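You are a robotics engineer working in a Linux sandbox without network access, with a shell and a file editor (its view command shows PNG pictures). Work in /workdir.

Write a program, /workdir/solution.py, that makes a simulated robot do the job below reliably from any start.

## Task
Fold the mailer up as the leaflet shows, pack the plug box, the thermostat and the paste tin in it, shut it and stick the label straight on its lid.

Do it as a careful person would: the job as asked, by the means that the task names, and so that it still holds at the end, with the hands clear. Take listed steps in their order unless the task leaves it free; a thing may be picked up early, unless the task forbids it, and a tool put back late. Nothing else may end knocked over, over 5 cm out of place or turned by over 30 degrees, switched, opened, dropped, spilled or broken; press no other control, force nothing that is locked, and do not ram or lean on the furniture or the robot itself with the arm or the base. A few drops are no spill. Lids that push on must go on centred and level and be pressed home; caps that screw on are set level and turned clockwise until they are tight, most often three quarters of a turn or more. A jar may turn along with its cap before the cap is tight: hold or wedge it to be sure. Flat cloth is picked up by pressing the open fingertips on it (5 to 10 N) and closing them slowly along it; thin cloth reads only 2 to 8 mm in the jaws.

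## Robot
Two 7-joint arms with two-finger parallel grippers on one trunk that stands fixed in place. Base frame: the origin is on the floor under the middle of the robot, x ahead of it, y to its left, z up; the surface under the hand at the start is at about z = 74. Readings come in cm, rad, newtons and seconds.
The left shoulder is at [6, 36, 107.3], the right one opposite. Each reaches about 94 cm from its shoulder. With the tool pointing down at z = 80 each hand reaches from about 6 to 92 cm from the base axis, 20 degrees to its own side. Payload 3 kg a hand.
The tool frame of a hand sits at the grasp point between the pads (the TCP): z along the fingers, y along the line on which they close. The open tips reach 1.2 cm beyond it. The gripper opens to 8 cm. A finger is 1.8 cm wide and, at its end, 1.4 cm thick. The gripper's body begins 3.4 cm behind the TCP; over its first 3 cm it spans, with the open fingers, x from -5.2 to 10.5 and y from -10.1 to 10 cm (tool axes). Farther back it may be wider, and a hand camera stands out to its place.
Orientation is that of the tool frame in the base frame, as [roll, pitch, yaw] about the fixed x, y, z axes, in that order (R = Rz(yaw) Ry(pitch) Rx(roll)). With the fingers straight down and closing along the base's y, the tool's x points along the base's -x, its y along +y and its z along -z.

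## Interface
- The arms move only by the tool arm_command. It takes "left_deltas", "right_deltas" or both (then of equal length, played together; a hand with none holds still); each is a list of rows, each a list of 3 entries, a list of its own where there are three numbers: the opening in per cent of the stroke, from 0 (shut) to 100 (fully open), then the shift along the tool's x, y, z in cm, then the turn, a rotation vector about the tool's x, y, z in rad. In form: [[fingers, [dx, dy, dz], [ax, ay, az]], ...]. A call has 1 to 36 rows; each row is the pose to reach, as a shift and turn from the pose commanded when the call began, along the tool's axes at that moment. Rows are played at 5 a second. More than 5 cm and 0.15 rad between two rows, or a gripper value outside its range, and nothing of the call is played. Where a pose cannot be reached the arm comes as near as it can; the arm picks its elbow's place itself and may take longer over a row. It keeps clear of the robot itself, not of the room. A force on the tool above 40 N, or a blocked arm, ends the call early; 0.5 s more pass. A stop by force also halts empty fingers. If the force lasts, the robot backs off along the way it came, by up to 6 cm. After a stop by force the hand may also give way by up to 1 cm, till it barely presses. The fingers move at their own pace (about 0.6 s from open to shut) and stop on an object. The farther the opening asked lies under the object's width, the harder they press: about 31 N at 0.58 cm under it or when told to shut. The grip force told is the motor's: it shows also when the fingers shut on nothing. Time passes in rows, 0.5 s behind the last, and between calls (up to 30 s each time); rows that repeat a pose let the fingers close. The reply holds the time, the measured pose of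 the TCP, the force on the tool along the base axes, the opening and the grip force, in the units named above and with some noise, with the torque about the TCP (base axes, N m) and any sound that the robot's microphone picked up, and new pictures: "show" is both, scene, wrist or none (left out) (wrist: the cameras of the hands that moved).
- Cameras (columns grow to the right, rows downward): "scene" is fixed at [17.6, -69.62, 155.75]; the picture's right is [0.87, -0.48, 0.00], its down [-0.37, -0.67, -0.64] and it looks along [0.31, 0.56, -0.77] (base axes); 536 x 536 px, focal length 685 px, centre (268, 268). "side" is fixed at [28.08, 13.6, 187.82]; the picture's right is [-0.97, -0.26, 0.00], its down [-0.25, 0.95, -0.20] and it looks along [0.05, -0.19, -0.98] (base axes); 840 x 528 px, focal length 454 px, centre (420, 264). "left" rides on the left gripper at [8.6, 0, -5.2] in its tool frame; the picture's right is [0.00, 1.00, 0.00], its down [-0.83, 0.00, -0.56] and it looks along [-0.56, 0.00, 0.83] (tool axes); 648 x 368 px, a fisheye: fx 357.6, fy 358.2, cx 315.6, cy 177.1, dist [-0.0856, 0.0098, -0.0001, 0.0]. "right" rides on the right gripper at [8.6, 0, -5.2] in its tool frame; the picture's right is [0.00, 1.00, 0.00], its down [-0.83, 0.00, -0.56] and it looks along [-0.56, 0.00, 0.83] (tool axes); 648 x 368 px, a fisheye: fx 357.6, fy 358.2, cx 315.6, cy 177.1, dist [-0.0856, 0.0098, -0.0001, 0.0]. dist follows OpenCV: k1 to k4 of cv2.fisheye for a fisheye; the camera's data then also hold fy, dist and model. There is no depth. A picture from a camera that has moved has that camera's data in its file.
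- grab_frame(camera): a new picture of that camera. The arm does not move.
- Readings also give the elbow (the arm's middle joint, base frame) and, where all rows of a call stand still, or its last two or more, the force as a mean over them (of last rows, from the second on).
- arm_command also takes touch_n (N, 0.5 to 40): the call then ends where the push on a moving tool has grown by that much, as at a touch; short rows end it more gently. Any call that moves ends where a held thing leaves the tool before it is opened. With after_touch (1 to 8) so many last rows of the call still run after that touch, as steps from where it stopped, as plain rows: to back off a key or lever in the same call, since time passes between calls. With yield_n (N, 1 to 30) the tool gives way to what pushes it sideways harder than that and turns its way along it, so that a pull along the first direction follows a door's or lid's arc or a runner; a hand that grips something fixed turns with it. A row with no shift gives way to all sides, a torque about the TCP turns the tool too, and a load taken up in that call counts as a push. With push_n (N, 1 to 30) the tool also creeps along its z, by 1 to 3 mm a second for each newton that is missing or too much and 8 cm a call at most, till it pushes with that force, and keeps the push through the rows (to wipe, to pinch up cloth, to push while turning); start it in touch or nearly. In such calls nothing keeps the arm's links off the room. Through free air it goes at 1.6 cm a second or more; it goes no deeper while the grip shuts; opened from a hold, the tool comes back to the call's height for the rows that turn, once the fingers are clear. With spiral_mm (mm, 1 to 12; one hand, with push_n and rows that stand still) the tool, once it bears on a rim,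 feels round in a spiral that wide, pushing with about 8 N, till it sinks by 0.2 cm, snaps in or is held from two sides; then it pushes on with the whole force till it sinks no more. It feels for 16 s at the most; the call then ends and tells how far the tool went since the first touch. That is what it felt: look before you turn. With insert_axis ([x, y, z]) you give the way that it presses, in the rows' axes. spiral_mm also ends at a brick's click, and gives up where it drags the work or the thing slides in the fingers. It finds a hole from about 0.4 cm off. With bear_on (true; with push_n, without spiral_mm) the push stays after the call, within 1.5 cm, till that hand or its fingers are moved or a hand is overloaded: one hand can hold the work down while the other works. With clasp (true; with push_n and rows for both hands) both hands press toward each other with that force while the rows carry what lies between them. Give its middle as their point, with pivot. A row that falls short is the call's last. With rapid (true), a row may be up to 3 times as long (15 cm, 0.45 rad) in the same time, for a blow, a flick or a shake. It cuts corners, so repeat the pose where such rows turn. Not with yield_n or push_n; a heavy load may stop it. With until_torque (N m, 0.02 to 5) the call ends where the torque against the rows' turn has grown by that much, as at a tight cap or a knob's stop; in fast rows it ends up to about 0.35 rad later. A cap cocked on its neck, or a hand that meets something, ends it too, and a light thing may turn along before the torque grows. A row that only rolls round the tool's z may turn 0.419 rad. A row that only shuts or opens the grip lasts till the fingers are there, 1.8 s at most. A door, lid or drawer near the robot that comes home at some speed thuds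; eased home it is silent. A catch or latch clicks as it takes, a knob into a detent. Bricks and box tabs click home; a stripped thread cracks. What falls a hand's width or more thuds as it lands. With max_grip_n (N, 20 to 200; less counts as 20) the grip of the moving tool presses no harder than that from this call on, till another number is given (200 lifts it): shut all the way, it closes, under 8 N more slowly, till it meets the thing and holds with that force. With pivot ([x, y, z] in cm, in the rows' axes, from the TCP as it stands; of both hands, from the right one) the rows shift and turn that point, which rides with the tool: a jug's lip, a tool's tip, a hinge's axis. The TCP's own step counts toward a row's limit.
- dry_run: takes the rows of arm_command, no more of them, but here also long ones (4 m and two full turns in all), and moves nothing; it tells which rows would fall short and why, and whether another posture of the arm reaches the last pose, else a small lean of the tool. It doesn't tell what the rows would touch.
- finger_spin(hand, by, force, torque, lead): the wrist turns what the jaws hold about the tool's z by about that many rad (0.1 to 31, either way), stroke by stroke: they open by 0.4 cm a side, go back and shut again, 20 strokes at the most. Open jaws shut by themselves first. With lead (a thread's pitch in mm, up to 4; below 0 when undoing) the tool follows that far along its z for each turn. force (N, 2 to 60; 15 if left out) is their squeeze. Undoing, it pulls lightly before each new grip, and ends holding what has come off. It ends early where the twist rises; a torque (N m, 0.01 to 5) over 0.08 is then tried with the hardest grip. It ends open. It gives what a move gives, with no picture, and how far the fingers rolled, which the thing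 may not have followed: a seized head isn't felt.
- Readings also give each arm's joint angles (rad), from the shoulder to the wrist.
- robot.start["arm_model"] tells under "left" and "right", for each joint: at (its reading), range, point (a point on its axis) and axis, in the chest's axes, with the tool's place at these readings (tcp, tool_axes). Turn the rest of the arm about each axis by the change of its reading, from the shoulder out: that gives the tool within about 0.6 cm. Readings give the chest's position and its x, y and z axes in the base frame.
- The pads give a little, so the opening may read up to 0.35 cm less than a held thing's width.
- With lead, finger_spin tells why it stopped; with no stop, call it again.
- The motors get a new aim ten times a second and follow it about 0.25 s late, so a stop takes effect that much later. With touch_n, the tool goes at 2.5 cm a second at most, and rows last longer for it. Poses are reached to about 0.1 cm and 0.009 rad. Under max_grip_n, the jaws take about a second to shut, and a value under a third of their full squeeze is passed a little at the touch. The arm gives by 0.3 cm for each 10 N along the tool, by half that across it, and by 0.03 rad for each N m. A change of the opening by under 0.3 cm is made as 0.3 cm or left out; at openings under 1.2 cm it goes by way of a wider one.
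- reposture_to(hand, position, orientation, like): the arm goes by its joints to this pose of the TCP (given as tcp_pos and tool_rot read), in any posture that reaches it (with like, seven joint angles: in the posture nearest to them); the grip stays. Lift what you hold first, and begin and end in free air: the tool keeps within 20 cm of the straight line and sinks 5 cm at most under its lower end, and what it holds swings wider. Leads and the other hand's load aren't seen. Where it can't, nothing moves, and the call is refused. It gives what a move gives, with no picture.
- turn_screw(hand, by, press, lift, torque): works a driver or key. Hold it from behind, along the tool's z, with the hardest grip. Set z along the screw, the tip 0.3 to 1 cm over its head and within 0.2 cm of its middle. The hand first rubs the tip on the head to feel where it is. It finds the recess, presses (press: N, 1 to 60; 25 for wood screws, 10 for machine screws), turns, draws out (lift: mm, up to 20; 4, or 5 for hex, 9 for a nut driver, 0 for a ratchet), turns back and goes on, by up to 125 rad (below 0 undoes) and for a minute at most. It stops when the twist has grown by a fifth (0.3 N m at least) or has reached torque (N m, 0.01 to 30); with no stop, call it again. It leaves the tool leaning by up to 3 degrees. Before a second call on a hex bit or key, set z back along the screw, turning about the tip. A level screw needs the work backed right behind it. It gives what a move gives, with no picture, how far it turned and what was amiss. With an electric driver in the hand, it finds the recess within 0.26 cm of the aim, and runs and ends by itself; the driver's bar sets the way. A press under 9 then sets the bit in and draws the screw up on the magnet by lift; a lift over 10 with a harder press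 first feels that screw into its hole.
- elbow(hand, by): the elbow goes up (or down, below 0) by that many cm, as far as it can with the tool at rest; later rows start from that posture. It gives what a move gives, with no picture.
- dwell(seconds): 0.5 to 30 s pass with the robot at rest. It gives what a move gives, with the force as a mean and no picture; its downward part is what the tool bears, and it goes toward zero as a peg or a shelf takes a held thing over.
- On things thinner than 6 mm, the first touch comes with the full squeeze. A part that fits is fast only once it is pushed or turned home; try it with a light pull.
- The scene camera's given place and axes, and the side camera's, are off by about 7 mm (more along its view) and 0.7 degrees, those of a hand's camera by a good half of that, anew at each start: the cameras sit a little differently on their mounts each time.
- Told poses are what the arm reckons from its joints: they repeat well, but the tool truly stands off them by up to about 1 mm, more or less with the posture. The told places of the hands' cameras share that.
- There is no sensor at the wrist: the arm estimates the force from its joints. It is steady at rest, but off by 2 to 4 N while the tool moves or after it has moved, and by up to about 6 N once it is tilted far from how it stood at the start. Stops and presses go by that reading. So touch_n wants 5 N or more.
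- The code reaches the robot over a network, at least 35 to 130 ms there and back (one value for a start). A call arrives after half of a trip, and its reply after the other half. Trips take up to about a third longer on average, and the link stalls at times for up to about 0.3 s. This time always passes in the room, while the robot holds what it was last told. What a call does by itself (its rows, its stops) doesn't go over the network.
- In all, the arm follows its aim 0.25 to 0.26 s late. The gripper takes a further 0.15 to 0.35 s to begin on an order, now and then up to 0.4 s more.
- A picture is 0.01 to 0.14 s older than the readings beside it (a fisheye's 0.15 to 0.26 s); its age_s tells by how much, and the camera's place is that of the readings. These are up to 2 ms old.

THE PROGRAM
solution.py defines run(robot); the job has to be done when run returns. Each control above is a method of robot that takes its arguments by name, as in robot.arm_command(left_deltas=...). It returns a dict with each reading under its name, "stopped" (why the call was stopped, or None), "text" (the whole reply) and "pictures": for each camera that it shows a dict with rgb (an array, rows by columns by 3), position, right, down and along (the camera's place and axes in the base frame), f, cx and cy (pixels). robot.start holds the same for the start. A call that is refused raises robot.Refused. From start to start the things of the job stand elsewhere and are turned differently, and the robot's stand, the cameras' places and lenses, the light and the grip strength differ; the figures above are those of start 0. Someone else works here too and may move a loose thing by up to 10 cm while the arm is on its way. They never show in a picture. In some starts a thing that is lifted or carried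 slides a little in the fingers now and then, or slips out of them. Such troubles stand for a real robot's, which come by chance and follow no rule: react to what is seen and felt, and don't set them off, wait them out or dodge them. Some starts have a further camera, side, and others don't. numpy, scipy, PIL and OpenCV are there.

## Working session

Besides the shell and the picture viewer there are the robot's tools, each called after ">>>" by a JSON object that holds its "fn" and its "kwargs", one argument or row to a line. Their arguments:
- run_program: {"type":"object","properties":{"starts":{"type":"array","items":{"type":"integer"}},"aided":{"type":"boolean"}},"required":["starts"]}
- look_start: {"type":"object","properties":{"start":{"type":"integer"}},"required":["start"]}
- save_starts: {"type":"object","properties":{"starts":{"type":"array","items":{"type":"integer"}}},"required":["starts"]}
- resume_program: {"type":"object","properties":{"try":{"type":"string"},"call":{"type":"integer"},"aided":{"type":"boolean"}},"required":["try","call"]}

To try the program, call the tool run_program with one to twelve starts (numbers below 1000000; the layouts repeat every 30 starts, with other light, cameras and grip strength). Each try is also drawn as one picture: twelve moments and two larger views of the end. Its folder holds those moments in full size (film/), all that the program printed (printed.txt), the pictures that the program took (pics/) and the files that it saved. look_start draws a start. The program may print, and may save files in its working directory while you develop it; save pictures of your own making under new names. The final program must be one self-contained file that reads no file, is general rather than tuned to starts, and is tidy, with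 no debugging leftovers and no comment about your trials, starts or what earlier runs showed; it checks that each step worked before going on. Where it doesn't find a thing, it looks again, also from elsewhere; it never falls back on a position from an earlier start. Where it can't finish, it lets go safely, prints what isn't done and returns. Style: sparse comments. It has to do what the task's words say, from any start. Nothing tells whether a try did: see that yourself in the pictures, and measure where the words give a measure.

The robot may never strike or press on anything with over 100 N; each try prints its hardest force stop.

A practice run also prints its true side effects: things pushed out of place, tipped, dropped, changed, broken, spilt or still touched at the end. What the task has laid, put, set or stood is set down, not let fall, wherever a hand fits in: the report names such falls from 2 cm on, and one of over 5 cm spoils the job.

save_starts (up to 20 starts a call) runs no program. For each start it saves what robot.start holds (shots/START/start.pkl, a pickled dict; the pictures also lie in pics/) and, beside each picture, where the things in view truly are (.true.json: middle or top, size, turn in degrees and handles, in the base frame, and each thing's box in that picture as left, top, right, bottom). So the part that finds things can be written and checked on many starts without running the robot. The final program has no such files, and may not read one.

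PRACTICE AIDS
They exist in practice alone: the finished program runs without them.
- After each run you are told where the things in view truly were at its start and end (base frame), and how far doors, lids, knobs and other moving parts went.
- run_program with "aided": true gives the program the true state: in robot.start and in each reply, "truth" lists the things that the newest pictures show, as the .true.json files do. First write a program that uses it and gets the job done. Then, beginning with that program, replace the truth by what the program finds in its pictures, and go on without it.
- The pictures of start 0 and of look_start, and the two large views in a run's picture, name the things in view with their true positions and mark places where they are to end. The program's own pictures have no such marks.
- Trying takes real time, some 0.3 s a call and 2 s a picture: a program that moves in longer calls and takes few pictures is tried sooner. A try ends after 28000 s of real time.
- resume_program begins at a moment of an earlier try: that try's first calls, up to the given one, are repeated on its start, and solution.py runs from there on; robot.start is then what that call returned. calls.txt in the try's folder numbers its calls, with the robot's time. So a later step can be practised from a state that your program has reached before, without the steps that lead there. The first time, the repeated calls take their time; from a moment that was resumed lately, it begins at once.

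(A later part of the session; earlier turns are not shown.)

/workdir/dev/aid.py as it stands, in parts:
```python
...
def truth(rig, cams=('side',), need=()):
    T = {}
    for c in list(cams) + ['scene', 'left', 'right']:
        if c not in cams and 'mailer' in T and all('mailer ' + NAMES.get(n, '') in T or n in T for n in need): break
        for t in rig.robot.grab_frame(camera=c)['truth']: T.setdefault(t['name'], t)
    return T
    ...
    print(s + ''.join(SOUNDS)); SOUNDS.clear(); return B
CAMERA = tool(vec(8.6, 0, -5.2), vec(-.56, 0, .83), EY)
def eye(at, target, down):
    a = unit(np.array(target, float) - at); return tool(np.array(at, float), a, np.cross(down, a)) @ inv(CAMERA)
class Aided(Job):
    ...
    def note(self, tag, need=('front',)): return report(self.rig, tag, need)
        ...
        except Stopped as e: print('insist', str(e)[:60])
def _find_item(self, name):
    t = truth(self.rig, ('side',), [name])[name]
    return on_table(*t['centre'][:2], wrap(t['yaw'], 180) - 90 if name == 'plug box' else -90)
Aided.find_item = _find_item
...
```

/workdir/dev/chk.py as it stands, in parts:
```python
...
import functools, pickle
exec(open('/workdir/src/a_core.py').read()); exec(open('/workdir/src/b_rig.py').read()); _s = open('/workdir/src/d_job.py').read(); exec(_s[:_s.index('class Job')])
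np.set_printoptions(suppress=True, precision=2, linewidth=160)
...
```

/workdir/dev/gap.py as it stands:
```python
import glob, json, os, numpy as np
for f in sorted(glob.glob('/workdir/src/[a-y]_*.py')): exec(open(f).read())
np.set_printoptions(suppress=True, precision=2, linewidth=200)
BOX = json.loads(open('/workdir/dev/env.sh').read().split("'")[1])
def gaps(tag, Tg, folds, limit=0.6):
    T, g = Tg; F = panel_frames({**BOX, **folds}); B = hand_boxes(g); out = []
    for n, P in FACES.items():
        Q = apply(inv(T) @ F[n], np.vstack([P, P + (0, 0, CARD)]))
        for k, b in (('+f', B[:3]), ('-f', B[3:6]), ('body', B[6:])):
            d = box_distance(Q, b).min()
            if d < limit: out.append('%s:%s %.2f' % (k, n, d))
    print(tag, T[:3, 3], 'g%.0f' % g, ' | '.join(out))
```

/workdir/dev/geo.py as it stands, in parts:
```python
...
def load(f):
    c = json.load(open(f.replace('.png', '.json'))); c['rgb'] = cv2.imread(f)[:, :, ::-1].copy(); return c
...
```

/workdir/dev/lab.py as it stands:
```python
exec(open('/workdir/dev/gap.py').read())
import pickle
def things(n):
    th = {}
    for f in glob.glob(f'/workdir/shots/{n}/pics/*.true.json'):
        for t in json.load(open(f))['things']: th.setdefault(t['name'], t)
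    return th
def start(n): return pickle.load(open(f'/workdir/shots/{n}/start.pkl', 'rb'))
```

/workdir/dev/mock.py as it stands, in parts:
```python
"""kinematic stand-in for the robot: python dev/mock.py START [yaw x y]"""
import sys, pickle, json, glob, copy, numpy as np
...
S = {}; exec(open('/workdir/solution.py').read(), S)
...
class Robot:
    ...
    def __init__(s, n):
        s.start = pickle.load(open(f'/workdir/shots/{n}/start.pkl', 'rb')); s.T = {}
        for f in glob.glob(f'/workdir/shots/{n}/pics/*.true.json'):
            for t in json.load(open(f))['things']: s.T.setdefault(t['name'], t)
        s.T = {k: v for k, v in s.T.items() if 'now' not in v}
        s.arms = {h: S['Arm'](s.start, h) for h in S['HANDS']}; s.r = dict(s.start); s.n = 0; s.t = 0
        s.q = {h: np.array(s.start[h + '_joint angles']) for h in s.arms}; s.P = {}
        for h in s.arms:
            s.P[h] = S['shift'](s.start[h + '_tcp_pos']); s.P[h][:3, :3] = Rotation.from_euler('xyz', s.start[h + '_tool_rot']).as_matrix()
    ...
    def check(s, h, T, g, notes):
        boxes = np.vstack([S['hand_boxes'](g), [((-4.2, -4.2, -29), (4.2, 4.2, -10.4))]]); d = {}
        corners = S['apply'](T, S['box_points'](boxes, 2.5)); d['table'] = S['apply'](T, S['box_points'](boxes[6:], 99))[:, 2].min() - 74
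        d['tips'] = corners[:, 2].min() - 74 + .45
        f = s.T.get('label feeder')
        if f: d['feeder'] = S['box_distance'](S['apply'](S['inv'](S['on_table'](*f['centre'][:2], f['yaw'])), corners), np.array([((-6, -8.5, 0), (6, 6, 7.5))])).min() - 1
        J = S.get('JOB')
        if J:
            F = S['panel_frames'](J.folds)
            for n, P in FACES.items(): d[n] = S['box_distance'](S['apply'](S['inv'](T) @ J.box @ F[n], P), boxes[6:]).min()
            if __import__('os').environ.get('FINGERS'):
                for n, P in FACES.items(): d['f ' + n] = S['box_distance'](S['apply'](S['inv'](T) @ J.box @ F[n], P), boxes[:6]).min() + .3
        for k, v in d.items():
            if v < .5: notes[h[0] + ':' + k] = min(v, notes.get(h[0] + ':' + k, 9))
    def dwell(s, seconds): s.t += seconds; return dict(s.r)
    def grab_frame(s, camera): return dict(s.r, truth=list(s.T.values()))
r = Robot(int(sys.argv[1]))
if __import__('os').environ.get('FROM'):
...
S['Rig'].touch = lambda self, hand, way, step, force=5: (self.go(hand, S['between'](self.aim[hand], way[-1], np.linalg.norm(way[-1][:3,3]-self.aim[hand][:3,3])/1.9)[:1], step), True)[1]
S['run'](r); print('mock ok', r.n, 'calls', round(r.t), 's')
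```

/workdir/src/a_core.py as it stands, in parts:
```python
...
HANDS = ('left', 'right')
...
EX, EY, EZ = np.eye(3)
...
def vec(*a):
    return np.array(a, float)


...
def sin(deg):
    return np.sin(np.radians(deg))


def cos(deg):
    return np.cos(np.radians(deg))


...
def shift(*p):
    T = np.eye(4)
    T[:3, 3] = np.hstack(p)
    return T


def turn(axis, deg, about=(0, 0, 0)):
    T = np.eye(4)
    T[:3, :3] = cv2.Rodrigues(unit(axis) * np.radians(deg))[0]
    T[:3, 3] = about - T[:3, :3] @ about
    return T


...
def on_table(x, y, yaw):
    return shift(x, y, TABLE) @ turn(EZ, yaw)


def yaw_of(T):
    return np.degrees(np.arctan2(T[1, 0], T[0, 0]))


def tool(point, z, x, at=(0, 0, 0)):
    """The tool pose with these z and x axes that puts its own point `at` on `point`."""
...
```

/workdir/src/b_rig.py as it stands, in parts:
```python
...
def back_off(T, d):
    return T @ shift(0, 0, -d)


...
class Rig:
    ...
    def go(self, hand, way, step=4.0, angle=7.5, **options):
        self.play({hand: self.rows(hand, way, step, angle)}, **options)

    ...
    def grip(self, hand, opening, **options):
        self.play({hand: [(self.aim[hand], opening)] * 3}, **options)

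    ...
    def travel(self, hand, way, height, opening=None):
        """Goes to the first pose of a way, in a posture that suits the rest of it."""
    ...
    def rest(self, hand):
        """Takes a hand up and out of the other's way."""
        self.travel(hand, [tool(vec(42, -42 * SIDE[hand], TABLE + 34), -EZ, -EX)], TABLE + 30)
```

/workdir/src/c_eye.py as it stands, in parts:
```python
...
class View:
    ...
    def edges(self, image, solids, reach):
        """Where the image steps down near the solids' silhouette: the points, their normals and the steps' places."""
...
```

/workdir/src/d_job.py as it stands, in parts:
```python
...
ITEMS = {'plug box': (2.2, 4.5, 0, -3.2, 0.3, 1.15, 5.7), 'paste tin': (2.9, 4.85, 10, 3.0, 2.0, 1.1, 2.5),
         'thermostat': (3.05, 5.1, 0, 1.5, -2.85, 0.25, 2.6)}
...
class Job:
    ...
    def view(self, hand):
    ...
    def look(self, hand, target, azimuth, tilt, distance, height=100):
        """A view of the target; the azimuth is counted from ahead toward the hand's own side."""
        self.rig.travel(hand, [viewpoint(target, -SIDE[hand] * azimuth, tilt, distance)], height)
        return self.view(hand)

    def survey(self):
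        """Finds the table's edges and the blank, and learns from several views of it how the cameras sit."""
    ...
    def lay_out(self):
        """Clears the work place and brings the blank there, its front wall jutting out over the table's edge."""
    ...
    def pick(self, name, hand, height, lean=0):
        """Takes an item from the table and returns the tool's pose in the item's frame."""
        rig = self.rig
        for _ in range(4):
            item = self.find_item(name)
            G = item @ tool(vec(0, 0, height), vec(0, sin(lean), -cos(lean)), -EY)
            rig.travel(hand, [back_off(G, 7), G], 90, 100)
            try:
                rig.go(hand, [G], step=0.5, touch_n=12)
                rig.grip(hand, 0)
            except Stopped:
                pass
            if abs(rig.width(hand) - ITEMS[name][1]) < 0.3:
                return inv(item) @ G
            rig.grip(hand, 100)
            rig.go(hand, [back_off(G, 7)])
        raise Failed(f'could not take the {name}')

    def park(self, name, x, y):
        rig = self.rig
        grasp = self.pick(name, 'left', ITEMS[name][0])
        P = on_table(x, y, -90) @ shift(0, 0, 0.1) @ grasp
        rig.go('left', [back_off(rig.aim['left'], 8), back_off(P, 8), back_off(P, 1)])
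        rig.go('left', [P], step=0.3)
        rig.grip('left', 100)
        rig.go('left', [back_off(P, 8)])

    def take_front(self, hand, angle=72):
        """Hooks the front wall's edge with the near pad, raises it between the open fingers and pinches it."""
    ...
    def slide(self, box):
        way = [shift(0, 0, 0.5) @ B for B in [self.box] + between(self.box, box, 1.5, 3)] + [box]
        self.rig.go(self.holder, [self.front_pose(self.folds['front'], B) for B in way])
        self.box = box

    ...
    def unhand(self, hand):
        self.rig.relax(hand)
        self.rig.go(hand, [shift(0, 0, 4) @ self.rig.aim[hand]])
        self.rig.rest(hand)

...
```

```bash
cd /workdir; python - <<'E'
import json
e=json.load(open('dev/edges.json')); e['24'][0]=30; json.dump(e,open('dev/edges.json','w'))
s=open('dev/aid.py').read()
s=s.replace("""CAMERA = tool(vec(8.6, 0, -5.2), vec(-.56, 0, .83), EY)
""","")
s=s.replace("""def _find_item(self, name):
    t = truth(self.rig, ('side',), [name])[name]
""","""def _find_things(self, wide, views):
    T = truth(self.rig, ('side',), list(ITEMS) + ['label'])
    self.label = shift(T['label']['centre']) @ turn(EZ, T['label']['yaw'])
    self.items = {n: on_table(*T[n]['centre'][:2], -90) for n in ITEMS}
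    print('edges', self.near, self.left, 'box', self.box[:2, 3], yaw_of(self.box))
Aided.find_things = _find_things
def _find_item(self, name):
    t = truth(self.rig, ('side',), [name])[name]
""")
open('dev/aid.py','w').write(s)
s=open('dev/mock.py').read()
s=s.replace("    def grab_frame(s, camera): return dict(s.r, truth=list(s.T.values()))","    def grab_frame(s, camera): return dict(s.r, truth=list(s.T.values()), pictures={camera: None})")
s=s.replace("""        f = s.T.get('label feeder')
        if f: d['feeder'] = S['box_distance'](S['apply'](S['inv'](S['on_table'](*f['centre'][:2], f['yaw'])), corners), np.array([((-6, -8.5, 0), (6, 6, 7.5))])).min() - 1
""","""        f = s.T['label']; d['feeder'] = S['gap_to_feeder'](S['shift'](f['centre']) @ S['turn'](S['EZ'], f['yaw']), corners) - .5
        if 'hook' in ''.join(x.name for x in __import__('traceback').extract_stack()) or T[0, 3] < EDGES[0] + 3: d.pop('tips')
        for n in S['ITEMS']:
            c = np.array(s.T[n]['centre']); near = corners[corners[:, 2] < 74 + s.T[n]['size'][2]]
            if len(near) and n != s.busy: d[n] = np.linalg.norm(near[:, :2] - c[:2], axis=1).min() - (2.5 if n == 'plug box' else 2.6)
""")
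s=s.replace("s.n = 0; s.t = 0","s.n = 0; s.t = 0; s.busy = None")
s=s.replace("r = Robot(int(sys.argv[1]))","r = Robot(int(sys.argv[1])); EDGES = json.load(open('/workdir/dev/edges.json'))[sys.argv[1]]")
s=s.replace("""S['run'](r)""","""TRUE = [S['true_box'](r.T)]; J = S['Job']; r.synced = 1
S.update(learn_table_colour=lambda v: 0, spot_blank=lambda v: (TRUE[0], 1), calibrate=lambda v, b: (b, 1), table_edges=lambda v: EDGES)
J.view = lambda self, hand: None; J.locate_blank = lambda self, views: setattr(self, 'box', TRUE[0])
def wrapped(name, before):
    f = getattr(J, name)
    def g(self, *a, **k): after = before(self, *a); out = f(self, *a, **k); after and after(); return out
    setattr(J, name, g)
def _drag(self, last): TRUE[0] = S['blank_at'](*last); r.log += ' >%.0f,%.0f,%.0f' % tuple(last)
def _park(self, name, x, y):
    r.busy = name; r.log += ' %s(%.0f,%.0f)' % (name[:2], x, y)
    return lambda: (r.T[name].update(centre=[x, y, 75], yaw=0), setattr(r, 'busy', None))
r.log = ''; wrapped('drag', _drag); wrapped('park', _park)
if __import__('os').environ.get('FROM') or len(sys.argv) > 2: r.synced = 0
try: S['run'](r)
except S['Failed'] as e: print('mock FAILED', e, [f.name for f in __import__('traceback').extract_tb(e.__traceback__)][2:])
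print('mock', sys.argv[1], r.log, end=' ')""").replace("; print('mock ok'","; print('ok'")
open('dev/mock.py','w').write(s)
s=open('src/d_job.py').read()
s=s.replace("""        rig.grip('left', 100)
        rig.go('left', [back_off(P, 8)])
""","""        rig.grip('left', 100)
        rig.go('left', [back_off(P, 8)])
        self.items[name] = on_table(x, y, -90)
""")
s=s.replace("""            item = self.find_item(name)
            G = item @ tool(vec(0, 0, height), vec(0, sin(lean), -cos(lean)), -EY)
            rig.travel(hand, [back_off(G, 7), G], 90, 100)
""","""            item = self.find_item(name)
            G = item @ tool(vec(0, 0, height), vec(0, sin(lean), -cos(lean)), -EY)
            rig.travel(hand, [back_off(G, 11), G], 90, 100)
            self.view(hand)
            rig.go(hand, [back_off(G, 5)])
""")
open('src/d_job.py','w').write(s)
E
cat > dev/p1.py <<'E'

def run(robot):
    J = Aided(robot); rig = J.rig
    J.survey()
    J.look('right', J.label[:3, 3], 180, 10, 28); rig.rest('right')
    place = J.lay_out(); print('seen', J.box[:2, 3], yaw_of(J.box))
    J.take_front('right')
    J.unhand('left')
    J.slide(place); J.note('slid')
    if MOCK: robot.log += ' =%.0f,%.0f' % tuple(place[:2, 3])
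E
./mk p1; time (seq 0 29 | xargs -P2 -I{} sh -c 'python dev/mock.py {} > /tmp/m{}.txt 2>&1'); for n in $(seq 0 29); do grep -v ^edges /tmp/m$n.txt | grep -v ^seen | cut -c1-200; done
```

```text
  mock: call 43 ['drag', 'travel'] arms 1.9
  mock: call 44 ['lay_out', 'drag'] arms -2.2
  mock: call 45 ['lay_out', 'drag'] l:tips 0.4 r:tips 0.4 arms -2.5
  mock: call 46 ['lay_out', 'drag'] l:tips 0.4 r:tips 0.4 arms -5.0
  mock: call 47 ['lay_out', 'drag'] arms -0.3
  mock: call 49 ['drag', 'travel'] arms 1.2
  mock: call 50 ['lay_out', 'drag'] arms -4.6
  mock: call 51 ['lay_out', 'drag'] l:tips 0.4 r:tips 0.4 arms -4.9
  mock: call 52 ['lay_out', 'drag'] l:tips 0.4 r:tips 0.4 arms -6.9
  mock: call 53 ['lay_out', 'drag'] arms 0.2
  mock: call 57 ['lay_out', 'drag'] l:tips 0.4 r:tips 0.4
  mock: call 58 ['lay_out', 'drag'] l:tips 0.4 r:tips 0.4 arms -0.7
  mock: call 59 ['lay_out', 'drag'] arms -0.3
mock 0  pa(64,39) pl(54,53) th(68,49) >46,3,-9 >46,8,-49 >46,12,-90 =45,12 ok 73 calls 141 s
  mock: call 44 ['lay_out', 'drag'] arms 0.2
  mock: call 45 ['lay_out', 'drag'] l:tips 0.4 r:tips 0.4 arms -0.1
  mock: call 46 ['lay_out', 'drag'] l:tips 0.4 r:tips 0.4 arms -1.5
  mock: call 47 ['lay_out', 'drag'] arms -0.7
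mock 1  th(59,43) pl(43,53) pa(67,29) >51,10,-90 =50,10 ok 61 calls 119 s
  mock: call 43 ['drag', 'travel'] arms 1.7
  mock: call 44 ['lay_out', 'drag'] arms -1.4
  mock: call 45 ['lay_out', 'drag'] l:tips 0.3 r:tips 0.4 arms -1.6
  mock: call 46 ['lay_out', 'drag'] l:tips 0.3 r:tips 0.4 arms -1.9
  mock: call 47 ['lay_out', 'drag'] arms 2.0
  mock: call 50 ['lay_out', 'drag'] arms -0.2
  mock: call 51 ['lay_out', 'drag'] l:tips 0.3 r:tips 0.4 arms -0.4
  mock: call 52 ['lay_out', 'drag'] l:tips 0.3 r:tips 0.4 arms -0.4
  mock: call 56 ['lay_out', 'drag'] arms 2.1
  mock: call 57 ['lay_out', 'drag'] l:tips 0.3 r:tips 0.4 arms 2.0
  mock: call 58 ['lay_out', 'drag'] l:tips 0.3 r:tips 0.4 arms 2.0
  mock: call 63 ['lay_out', 'drag'] l:tips 0.3 r:tips 0.4
  mock: call 64 ['lay_out', 'drag'] l:tips 0.3 r:tips 0.4
  mock: call 78 ['rest', 'travel'] arms 0.0
  mock: call 79 ['run', 'slide'] arms -0.1
mock 2  pl(61,61) pa(43,51) th(69,45) >55,15,41 >53,18,-2 >52,20,-46 >51,23,-90 =50,23 ok 79 calls 154 s
  mock: call 44 ['lay_out', 'drag'] arms -2.0
  mock: call 45 ['lay_out', 'drag'] l:tips 0.3 r:tips 0.4 arms -2.3
  mock: call 46 ['lay_out', 'drag'] l:tips 0.3 r:tips 0.4 arms -2.4
  mock: call 47 ['lay_out', 'drag'] arms 1.7
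  mock: call 50 ['lay_out', 'drag'] arms -1.9
  mock: call 51 ['lay_out', 'drag'] l:tips 0.4 r:tips 0.4 arms -2.2
  mock: call 52 ['lay_out', 'drag'] l:tips 0.4 r:tips 0.4 arms -2.2
  mock: call 53 ['lay_out', 'drag'] arms 1.9
  mock: call 56 ['lay_out', 'drag'] arms -0.8
  mock: call 57 ['lay_out', 'drag'] l:tips 0.4 r:tips 0.4 arms -1.1
  mock: call 58 ['lay_out', 'drag'] l:tips 0.4 r:tips 0.4 arms -1.1
mock 3  pl(56,52) pa(38,44) th(66,36) >50,10,-24 >48,14,-57 >46,17,-90 =45,17 ok 73 calls 138 s
  mock: call 37 ['lay_out', 'drag'] l:tips 0.4 r:tips 0.4
  mock: call 38 ['lay_out', 'drag'] l:tips 0.4 r:tips 0.4
mock 4  pl(44,51) th(70,27) >46,7,-90 =45,7 ok 53 calls 112 s
mock FAILED no room for the plug box ['lay_out', 'make_room']
mock 5  pa(69,52) ok 23 calls 55 s
  mock: call 44 ['lay_out', 'drag'] arms 1.4
  mock: call 45 ['lay_out', 'drag'] l:tips 0.4 r:tips 0.4 arms 1.2
  mock: call 46 ['lay_out', 'drag'] l:tips 0.4 r:tips 0.4 arms 0.8
  mock: call 47 ['lay_out', 'drag'] arms 1.7
mock 6  th(60,40) pl(72,48) pa(72,26) >56,7,-90 =52,7 ok 61 calls 117 s
  mock: call 44 ['lay_out', 'drag'] arms 2.1
  mock: call 45 ['lay_out', 'drag'] l:tips 0.4 r:tips 0.4 arms 1.9
  mock: call 46 ['lay_out', 'drag'] l:tips 0.4 r:tips 0.4 arms 0.8
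  mock: call 47 ['lay_out', 'drag'] arms 1.3
mock 7  pa(77,28) pl(65,48) th(67,32) >51,14,-90 =50,14 ok 61 calls 120 s
  mock: call 43 ['drag', 'travel'] arms 1.2
  mock: call 44 ['lay_out', 'drag'] arms -1.2
  mock: call 45 ['lay_out', 'drag'] l:tips 0.3 r:tips 0.3 arms -1.4
  mock: call 46 ['lay_out', 'drag'] l:tips 0.3 r:tips 0.3 arms -2.0
  mock: call 47 ['lay_out', 'drag'] arms 0.3
mock 8  pl(43,51) pa(61,39) th(57,49) >51,7,-90 =50,7 ok 61 calls 118 s
  mock: call 35 right unreachable [65.44  3.41 87.22] [ 2.82 -1.17 -1.89  1.57 -1.15  1.28 -0.59]
  mock: call 36 right unreachable [65.44  3.41 85.34] [ 2.82 -1.17 -1.89  1.57 -1.15  1.28 -0.59]
  mock: call 37 right unreachable [65.44  3.41 75.81] [ 2.82 -1.17 -1.89  1.57 -1.15  1.28 -0.59]
  mock: call 37 ['lay_out', 'drag'] l:tips 0.4 r:tips 0.4
  mock: call 38 right unreachable [65.44  3.41 75.12] [ 2.82 -1.17 -1.89  1.57 -1.15  1.28 -0.59]
  mock: call 38 ['lay_out', 'drag'] l:tips 0.4 r:tips 0.4
mock 9  pl(50,57) pa(62,45) >56,13,-90 =52,13 ok 53 calls 108 s
  mock: call 28 ['lay_out', 'drag'] l:tips 0.3 r:tips 0.3
  mock: call 29 ['lay_out', 'drag'] l:tips 0.3 r:tips 0.3
mock FAILED the right arm cannot reach there ['take_front', 'travel']
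mock 10  pl(43,60) >51,17,-90 ok 30 calls 70 s
  mock: call 36 ['lay_out', 'drag'] l:tips 0.3 r:tips 0.4
  mock: call 37 ['lay_out', 'drag'] l:tips 0.3 r:tips 0.4
  mock: call 42 ['lay_out', 'drag'] l:tips 0.3 r:tips 0.4
  mock: call 43 ['lay_out', 'drag'] l:tips 0.3 r:tips 0.4
  mock: call 48 ['lay_out', 'drag'] l:tips 0.3 r:tips 0.4
  mock: call 49 ['lay_out', 'drag'] l:tips 0.3 r:tips 0.4
  mock: call 54 ['lay_out', 'drag'] l:tips 0.3 r:tips 0.4
  mock: call 55 ['lay_out', 'drag'] l:tips 0.3 r:tips 0.4
  mock: call 60 ['lay_out', 'drag'] l:tips 0.3 r:tips 0.3
  mock: call 61 ['lay_out', 'drag'] l:tips 0.3 r:tips 0.3
mock 11  pl(54,53) th(72,33) >57,8,127 >56,8,163 >56,8,198 >56,8,234 >56,8,270 =52,8 ok 76 calls 154 s
  mock: call 43 ['drag', 'travel'] arms 1.8
  mock: call 44 ['lay_out', 'drag'] arms 0.6
  mock: call 45 ['lay_out', 'drag'] l:tips 0.4 r:tips 0.4 arms 0.5
  mock: call 46 ['lay_out', 'drag'] l:tips 0.4 r:tips 0.4 arms -0.3
  mock: call 47 ['lay_out', 'drag'] arms 0.1
  mock: call 49 ['drag', 'travel'] arms 2.1
  mock: call 50 ['lay_out', 'drag'] arms 1.2
  mock: call 51 ['lay_out', 'drag'] l:tips 0.4 r:tips 0.4 arms 1.1
  mock: call 52 ['lay_out', 'drag'] l:tips 0.4 r:tips 0.4 arms -1.2
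  mock: call 53 ['lay_out', 'drag'] arms -0.8
mock 12  pa(48,58) th(62,50) pl(74,42) >59,13,-117 >56,18,-90 =52,18 ok 67 calls 129 s
  mock: call 45 ['lay_out', 'drag'] l:tips 0.4 r:tips 0.4
  mock: call 46 ['lay_out', 'drag'] l:tips 0.4 r:tips 0.4
mock 13  pa(60,45) pl(74,39) th(68,53) >56,13,-90 =52,13 ok 61 calls 119 s
  mock: call 18 ['park', 'pick'] l:thermostat 0.4
  mock: call 44 ['lay_out', 'drag'] l:tips 0.3 r:tips 0.4
  mock: call 45 ['lay_out', 'drag'] l:tips 0.3 r:tips 0.4
  mock: call 59 ['rest', 'travel'] arms 1.6
  mock: call 60 ['run', 'slide'] arms 1.8
mock 14  pl(59,63) th(45,63) pa(67,41) >51,22,-90 =50,22 ok 60 calls 119 s
  mock: call 34 ['drag', 'travel'] arms 1.3
  mock: call 35 ['lay_out', 'drag'] arms -0.3
  mock: call 36 ['lay_out', 'drag'] l:tips 0.4 r:tips 0.4 arms -0.4
  mock: call 37 ['lay_out', 'drag'] l:tips 0.4 r:tips 0.4 arms -0.8
  mock: call 38 ['lay_out', 'drag'] arms 0.7
mock 15  pl(59,48) pa(67,26) >51,7,-90 =50,7 ok 52 calls 109 s
  mock: call 42 ['drag', 'travel'] arms 1.5
  mock: call 43 ['lay_out', 'drag'] arms -0.7
  mock: call 44 ['lay_out', 'drag'] l:tips 0.4 r:tips 0.4 arms -0.9
  mock: call 45 ['lay_out', 'drag'] l:tips 0.4 r:tips 0.4 arms -0.9
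  mock: call 46 ['lay_out', 'drag'] arms -0.4
mock 16  pa(50,57) pl(64,51) th(76,33) >56,16,-90 =52,16 ok 60 calls 118 s
  mock: call 34 ['drag', 'travel'] arms 1.0
  mock: call 35 ['lay_out', 'drag'] arms -0.3
  mock: call 36 ['lay_out', 'drag'] l:tips 0.4 r:tips 0.4 arms -0.4
  mock: call 37 ['lay_out', 'drag'] l:tips 0.4 r:tips 0.4 arms -0.4
  mock: call 38 ['lay_out', 'drag'] arms 1.4
  mock: call 40 ['drag', 'travel'] arms 2.4
  mock: call 41 ['lay_out', 'drag'] arms 0.9
  mock: call 42 ['lay_out', 'drag'] l:tips 0.4 r:tips 0.4 arms 0.8
  mock: call 43 ['lay_out', 'drag'] l:tips 0.4 r:tips 0.4 arms -1.8
  mock: call 44 ['lay_out', 'drag'] arms -1.5
  mock: call 46 ['drag', 'travel'] arms 0.9
  mock: call 47 ['lay_out', 'drag'] arms -1.0
  mock: call 48 ['lay_out', 'drag'] l:tips 0.4 r:tips 0.4 arms -1.0
  mock: call 49 ['lay_out', 'drag'] l:tips 0.4 r:tips 0.4 arms -2.2
  mock: call 50 ['lay_out', 'drag'] arms -2.2
  mock: call 51 ['drag', 'travel'] arms 2.0
  mock: call 52 ['drag', 'travel'] arms -1.0
  mock: call 53 ['lay_out', 'drag'] arms -2.1
  mock: call 54 ['lay_out', 'drag'] l:tips 0.4 r:tips 0.4 arms -1.9
  mock: call 55 ['lay_out', 'drag'] l:tips 0.4 r:tips 0.4 arms -1.9
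  mock: call 56 ['lay_out', 'drag'] arms -1.9
  mock: call 60 ['lay_out', 'drag'] l:tips 0.4 r:tips 0.4
  mock: call 61 ['lay_out', 'drag'] l:tips 0.4 r:tips 0.4
  mock: call 74 ['rest', 'travel'] arms -1.2
  mock: call 75 ['rest', 'travel'] arms -6.7
  mock: call 76 ['run', 'slide'] arms -6.6
mock 17  th(59,61) pl(79,63) >52,27,114 >51,27,153 >51,27,192 >51,27,231 >51,27,270 =50,27 ok 76 calls 159 s
  mock: call 35 ['drag', 'travel'] arms 1.9
  mock: call 36 ['lay_out', 'drag'] arms -0.5
  mock: call 37 ['lay_out', 'drag'] l:tips 0.3 r:tips 0.4 arms -0.7
  mock: call 38 ['lay_out', 'drag'] l:tips 0.3 r:tips 0.4 arms -4.7
  mock: call 39 ['lay_out', 'drag'] arms -3.6
  mock: call 43 ['lay_out', 'drag'] l:tips 0.3 r:tips 0.4
  mock: call 44 ['lay_out', 'drag'] l:tips 0.3 r:tips 0.4
  mock: call 49 ['lay_out', 'drag'] l:tips 0.3 r:tips 0.4
  mock: call 50 ['lay_out', 'drag'] l:tips 0.3 r:tips 0.4
  mock: call 55 ['lay_out', 'drag'] l:tips 0.3 r:tips 0.3
  mock: call 56 ['lay_out', 'drag'] l:tips 0.3 r:tips 0.3
mock 18  pl(45,51) pa(59,39) >51,5,167 >51,6,202 >51,6,236 >51,7,270 =50,7 ok 71 calls 146 s
  mock: call 37 ['lay_out', 'drag'] l:tips 0.4 r:tips 0.4
  mock: call 38 ['lay_out', 'drag'] l:tips 0.4 r:tips 0.4
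mock 19  pl(46,51) th(64,33) >46,7,-90 =45,7 ok 53 calls 111 s
  mock: call 43 ['drag', 'travel'] arms -0.7
  mock: call 44 ['lay_out', 'drag'] arms -3.8
  mock: call 45 ['lay_out', 'drag'] l:tips 0.4 r:tips 0.4 arms -4.0
  mock: call 46 ['lay_out', 'drag'] l:tips 0.4 r:tips 0.4 arms -4.2
  mock: call 47 ['lay_out', 'drag'] arms 0.4
  mock: call 55 ['run', 'take_front'] arms 1.7
mock 20  pl(61,45) pa(69,33) th(43,49) >51,9,-90 =50,9 ok 61 calls 118 s
  mock: call 45 ['lay_out', 'drag'] l:tips 0.4 r:tips 0.3
  mock: call 46 ['lay_out', 'drag'] l:tips 0.4 r:tips 0.3
mock 21  pl(56,44) pa(62,28) th(74,26) >46,9,-90 =45,9 ok 61 calls 118 s
mock FAILED the right arm cannot reach there ['look', 'travel']
mock 22  ok 13 calls 39 s
  mock: call 45 ['lay_out', 'drag'] l:tips 0.3 r:tips 0.4
  mock: call 46 ['lay_out', 'drag'] l:tips 0.3 r:tips 0.4
  mock: call 51 ['lay_out', 'drag'] l:tips 0.3 r:tips 0.4
  mock: call 52 ['lay_out', 'drag'] l:tips 0.3 r:tips 0.4
  mock: call 61 ['run', 'take_front'] arms 2.5
mock 23  pa(60,46) th(70,36) pl(48,58) >61,8,-119 >56,14,-90 =52,14 ok 67 calls 128 s
  mock: call 37 ['lay_out', 'drag'] l:tips 0.4 r:tips 0.4
  mock: call 38 ['lay_out', 'drag'] l:tips 0.4 r:tips 0.4
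mock 24  pl(56,42) th(70,42) >46,7,-90 =45,7 ok 53 calls 109 s
  mock: call 42 ['drag', 'travel'] arms 0.5
  mock: call 43 ['lay_out', 'drag'] arms -0.6
  mock: call 44 ['lay_out', 'drag'] l:tips 0.3 r:tips 0.4 arms -0.7
  mock: call 45 ['lay_out', 'drag'] l:tips 0.3 r:tips 0.4 arms -0.7
  mock: call 46 ['lay_out', 'drag'] arms -0.3
  mock: call 48 ['drag', 'travel'] arms 2.4
  mock: call 49 ['lay_out', 'drag'] arms 1.3
  mock: call 50 ['lay_out', 'drag'] l:tips 0.3 r:tips 0.4 arms 1.2
  mock: call 51 ['lay_out', 'drag'] l:tips 0.3 r:tips 0.4 arms -1.7
  mock: call 52 ['lay_out', 'drag'] arms -0.9
  mock: call 54 ['drag', 'travel'] arms 2.1
  mock: call 55 ['lay_out', 'drag'] arms 1.0
  mock: call 56 ['lay_out', 'drag'] l:tips 0.3 r:tips 0.4 arms 0.9
  mock: call 57 ['lay_out', 'drag'] l:tips 0.3 r:tips 0.4 arms -2.6
  mock: call 58 ['lay_out', 'drag'] arms -1.9
  mock: call 60 ['drag', 'travel'] arms 1.7
  mock: call 61 ['lay_out', 'drag'] arms 1.0
  mock: call 62 ['lay_out', 'drag'] l:tips 0.3 r:tips 0.4 arms 1.0
  mock: call 63 ['lay_out', 'drag'] l:tips 0.3 r:tips 0.4 arms -3.1
  mock: call 64 ['lay_out', 'drag'] arms -2.4
  mock: call 66 ['drag', 'travel'] arms 1.5
  mock: call 67 ['lay_out', 'drag'] arms 0.9
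  mock: call 68 ['lay_out', 'drag'] l:tips 0.3 r:tips 0.4 arms 0.7
  mock: call 69 ['lay_out', 'drag'] l:tips 0.3 r:tips 0.4 arms -2.5
  mock: call 70 ['lay_out', 'drag'] arms -1.9
mock 25  pl(52,51) pa(60,39) th(66,49) >57,7,109 >56,7,149 >56,7,190 >56,7,230 >56,7,270 =52,7 ok 84 calls 162 s
  mock: call 37 ['lay_out', 'drag'] l:tips 0.4 r:tips 0.4
  mock: call 38 ['lay_out', 'drag'] l:tips 0.4 r:tips 0.4 arms 1.9
  mock: call 43 ['lay_out', 'drag'] l:tips 0.4 r:tips 0.4
  mock: call 44 ['lay_out', 'drag'] l:tips 0.4 r:tips 0.4
mock 26  th(47,61) pl(61,55) >55,14,-47 >51,20,-90 =50,20 ok 59 calls 121 s
  mock: call 36 ['lay_out', 'drag'] arms 2.3
  mock: call 37 ['lay_out', 'drag'] l:tips 0.4 r:tips 0.4 arms 2.2
  mock: call 38 ['lay_out', 'drag'] l:tips 0.4 r:tips 0.4 arms 2.2
  mock: call 42 ['lay_out', 'drag'] arms 2.4
  mock: call 43 ['lay_out', 'drag'] l:tips 0.4 r:tips 0.4 arms 2.3
  mock: call 44 ['lay_out', 'drag'] l:tips 0.4 r:tips 0.4 arms 2.3
mock 27  pl(55,51) th(69,49) >53,1,-114 >51,8,-90 =50,8 ok 59 calls 119 s
  mock: call 29 right unreachable [57.54  5.31 75.12] [ 2.82 -1.69 -1.72  1.63 -1.7   1.43 -0.59]
  mock: call 29 ['lay_out', 'drag'] l:tips 0.3 r:tips 0.3
  mock: call 30 right unreachable [57.54  5.31 75.12] [ 2.82 -1.69 -1.72  1.63 -1.7   1.43 -0.59]
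  mock: call 30 ['lay_out', 'drag'] l:tips 0.3 r:tips 0.3
  mock: call 35 ['lay_out', 'drag'] l:tips 0.3 r:tips 0.3
  mock: call 36 ['lay_out', 'drag'] l:tips 0.3 r:tips 0.3
  mock: call 41 ['lay_out', 'drag'] l:tips 0.3 r:tips 0.3
  mock: call 42 ['lay_out', 'drag'] l:tips 0.3 r:tips 0.3
  mock: call 47 ['lay_out', 'drag'] l:tips 0.3 r:tips 0.3
  mock: call 48 ['lay_out', 'drag'] l:tips 0.3 r:tips 0.3
mock FAILED the right arm cannot reach there ['take_front', 'travel']
mock 28  pl(47,62) >52,18,30 >52,18,-10 >51,18,-50 >51,18,-90 ok 49 calls 107 s
  mock: call 26 ['park', 'pick'] l:paste tin 0.3
  mock: call 45 ['lay_out', 'drag'] l:tips 0.4 r:tips 0.4
  mock: call 46 ['lay_out', 'drag'] l:tips 0.4 r:tips 0.4
mock 29  pl(48,68) th(66,54) pa(70,42) >56,23,-90 =52,23 ok 61 calls 118 s
real	0m47.761s
user	1m31.809s
sys	0m1.528s
```

```bash
cd /workdir; python - <<'E'
exec(open('/workdir/dev/lab.py').read())
for f in sorted(glob.glob('runs/*/resume.pkl')):
    n=int(f[5:8])
    if n in (53,56,68,72,73,75,76,77,78,79,88):
        r=pickle.load(open(f,'rb'))
        print(n,*[f"{h[0]} {np.array(r[h+'_tcp_pos']).round()} {np.array(r[h+'_joint angles'])} e{np.array(r[h+'_elbow']).round()}" for h in HANDS])
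E
sed -n 1,12p runs/090_start0/calls.txt | cut -c1-200
```

```text
53 l [46. 14. 80.] [ 0.    0.34  0.43  2.57  0.05  0.21 -1.22] e[ 23.  32. 135.] r [ 52. -14.  81.] [-0.09  0.44  0.43  2.34  1.27  0.51 -0.88] e[ 27. -34. 133.]
56 l [46. 14. 80.] [ 0.    0.34  0.43  2.57  0.05  0.21 -1.22] e[ 23.  32. 135.] r [ 52. -14.  81.] [-0.09  0.44  0.43  2.34  1.27  0.51 -0.88] e[ 27. -34. 133.]
68 l [46. 15. 80.] [-0.01  0.34  0.44  2.57  0.06  0.21 -1.24] e[ 24.  33. 135.] r [54. -2. 79.] [ 0.74  0.57 -0.14  2.16 -0.31  0.25  0.98] e[ 24. -21. 130.]
72 l [47. 14. 77.] [ 0.28  0.42  0.16  2.46 -0.15  0.29 -0.83] e[ 25.  29. 133.] r [51. -2. 77.] [ 0.99  0.6  -0.31  2.12  0.4   0.47  0.43] e[ 22. -17. 129.]
73 l [47. 14. 77.] [ 0.28  0.42  0.16  2.46 -0.15  0.29 -0.83] e[ 25.  29. 133.] r [51. -2. 79.] [ 1.    0.58 -0.33  2.13  0.37  0.49  0.45] e[ 21. -17. 130.]
75 l [52. 16. 83.] [ 0.56  0.31 -0.15  2.39  0.09  0.45  0.28] e[ 21.  28. 135.] r [47.  1. 77.] [ 0.88  0.55 -0.13  2.19  0.19  0.4  -0.92] e[ 22. -18. 130.]
76 l [52. 16. 83.] [ 0.56  0.31 -0.15  2.39  0.09  0.45  0.28] e[ 21.  28. 135.] r [47.  1. 77.] [ 0.88  0.55 -0.13  2.19  0.19  0.4  -0.92] e[ 22. -18. 130.]
77 l [45.  6. 89.] [ 0.76  0.13 -0.1   2.44  0.03  0.57  0.58] e[ 15.  28. 138.] r [ 42. -42. 108.] [ 0.3  -0.64 -0.43  2.61 -0.27  1.15  0.07] e[ -5. -43. 137.]
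78 l [ 42.  42. 108.] [ 0.69 -0.79 -0.74  2.57 -0.53  1.26  0.29] e[ -4.  52. 134.] r [ 42. -42. 108.] [ 0.1  -0.6  -0.25  2.61 -0.15  1.13 -0.04] e[ -5. -39. 138.]
79 l [ 42.  42. 108.] [ 0.69 -0.79 -0.74  2.57 -0.53  1.26  0.29] e[ -4.  52. 134.] r [ 42. -42. 108.] [ 0.07 -0.6  -0.22  2.61 -0.14  1.12 -0.05] e[ -5. -39. 138.]
88 l [46. 54. 84.] [-0.44  0.16  0.02  2.6  -0.01  0.38 -0.42] e[ 18.  42. 137.] r [ 41. -11.  91.] [ 0.36 -0.06  0.27  2.62  0.03  0.58 -0.99] e[ 11. -32. 139.]
1 2.2 s arm_command
2 5.2 s arm_command
3 7.8 s arm_command
4 8.9 s dwell
5 9.0 s grab_frame
6 13.5 s arm_command
7 14.6 s dwell
8 14.7 s grab_frame
9 18.1 s arm_command
10 19.2 s dwell
11 19.3 s grab_frame
12 23.3 s arm_command
```

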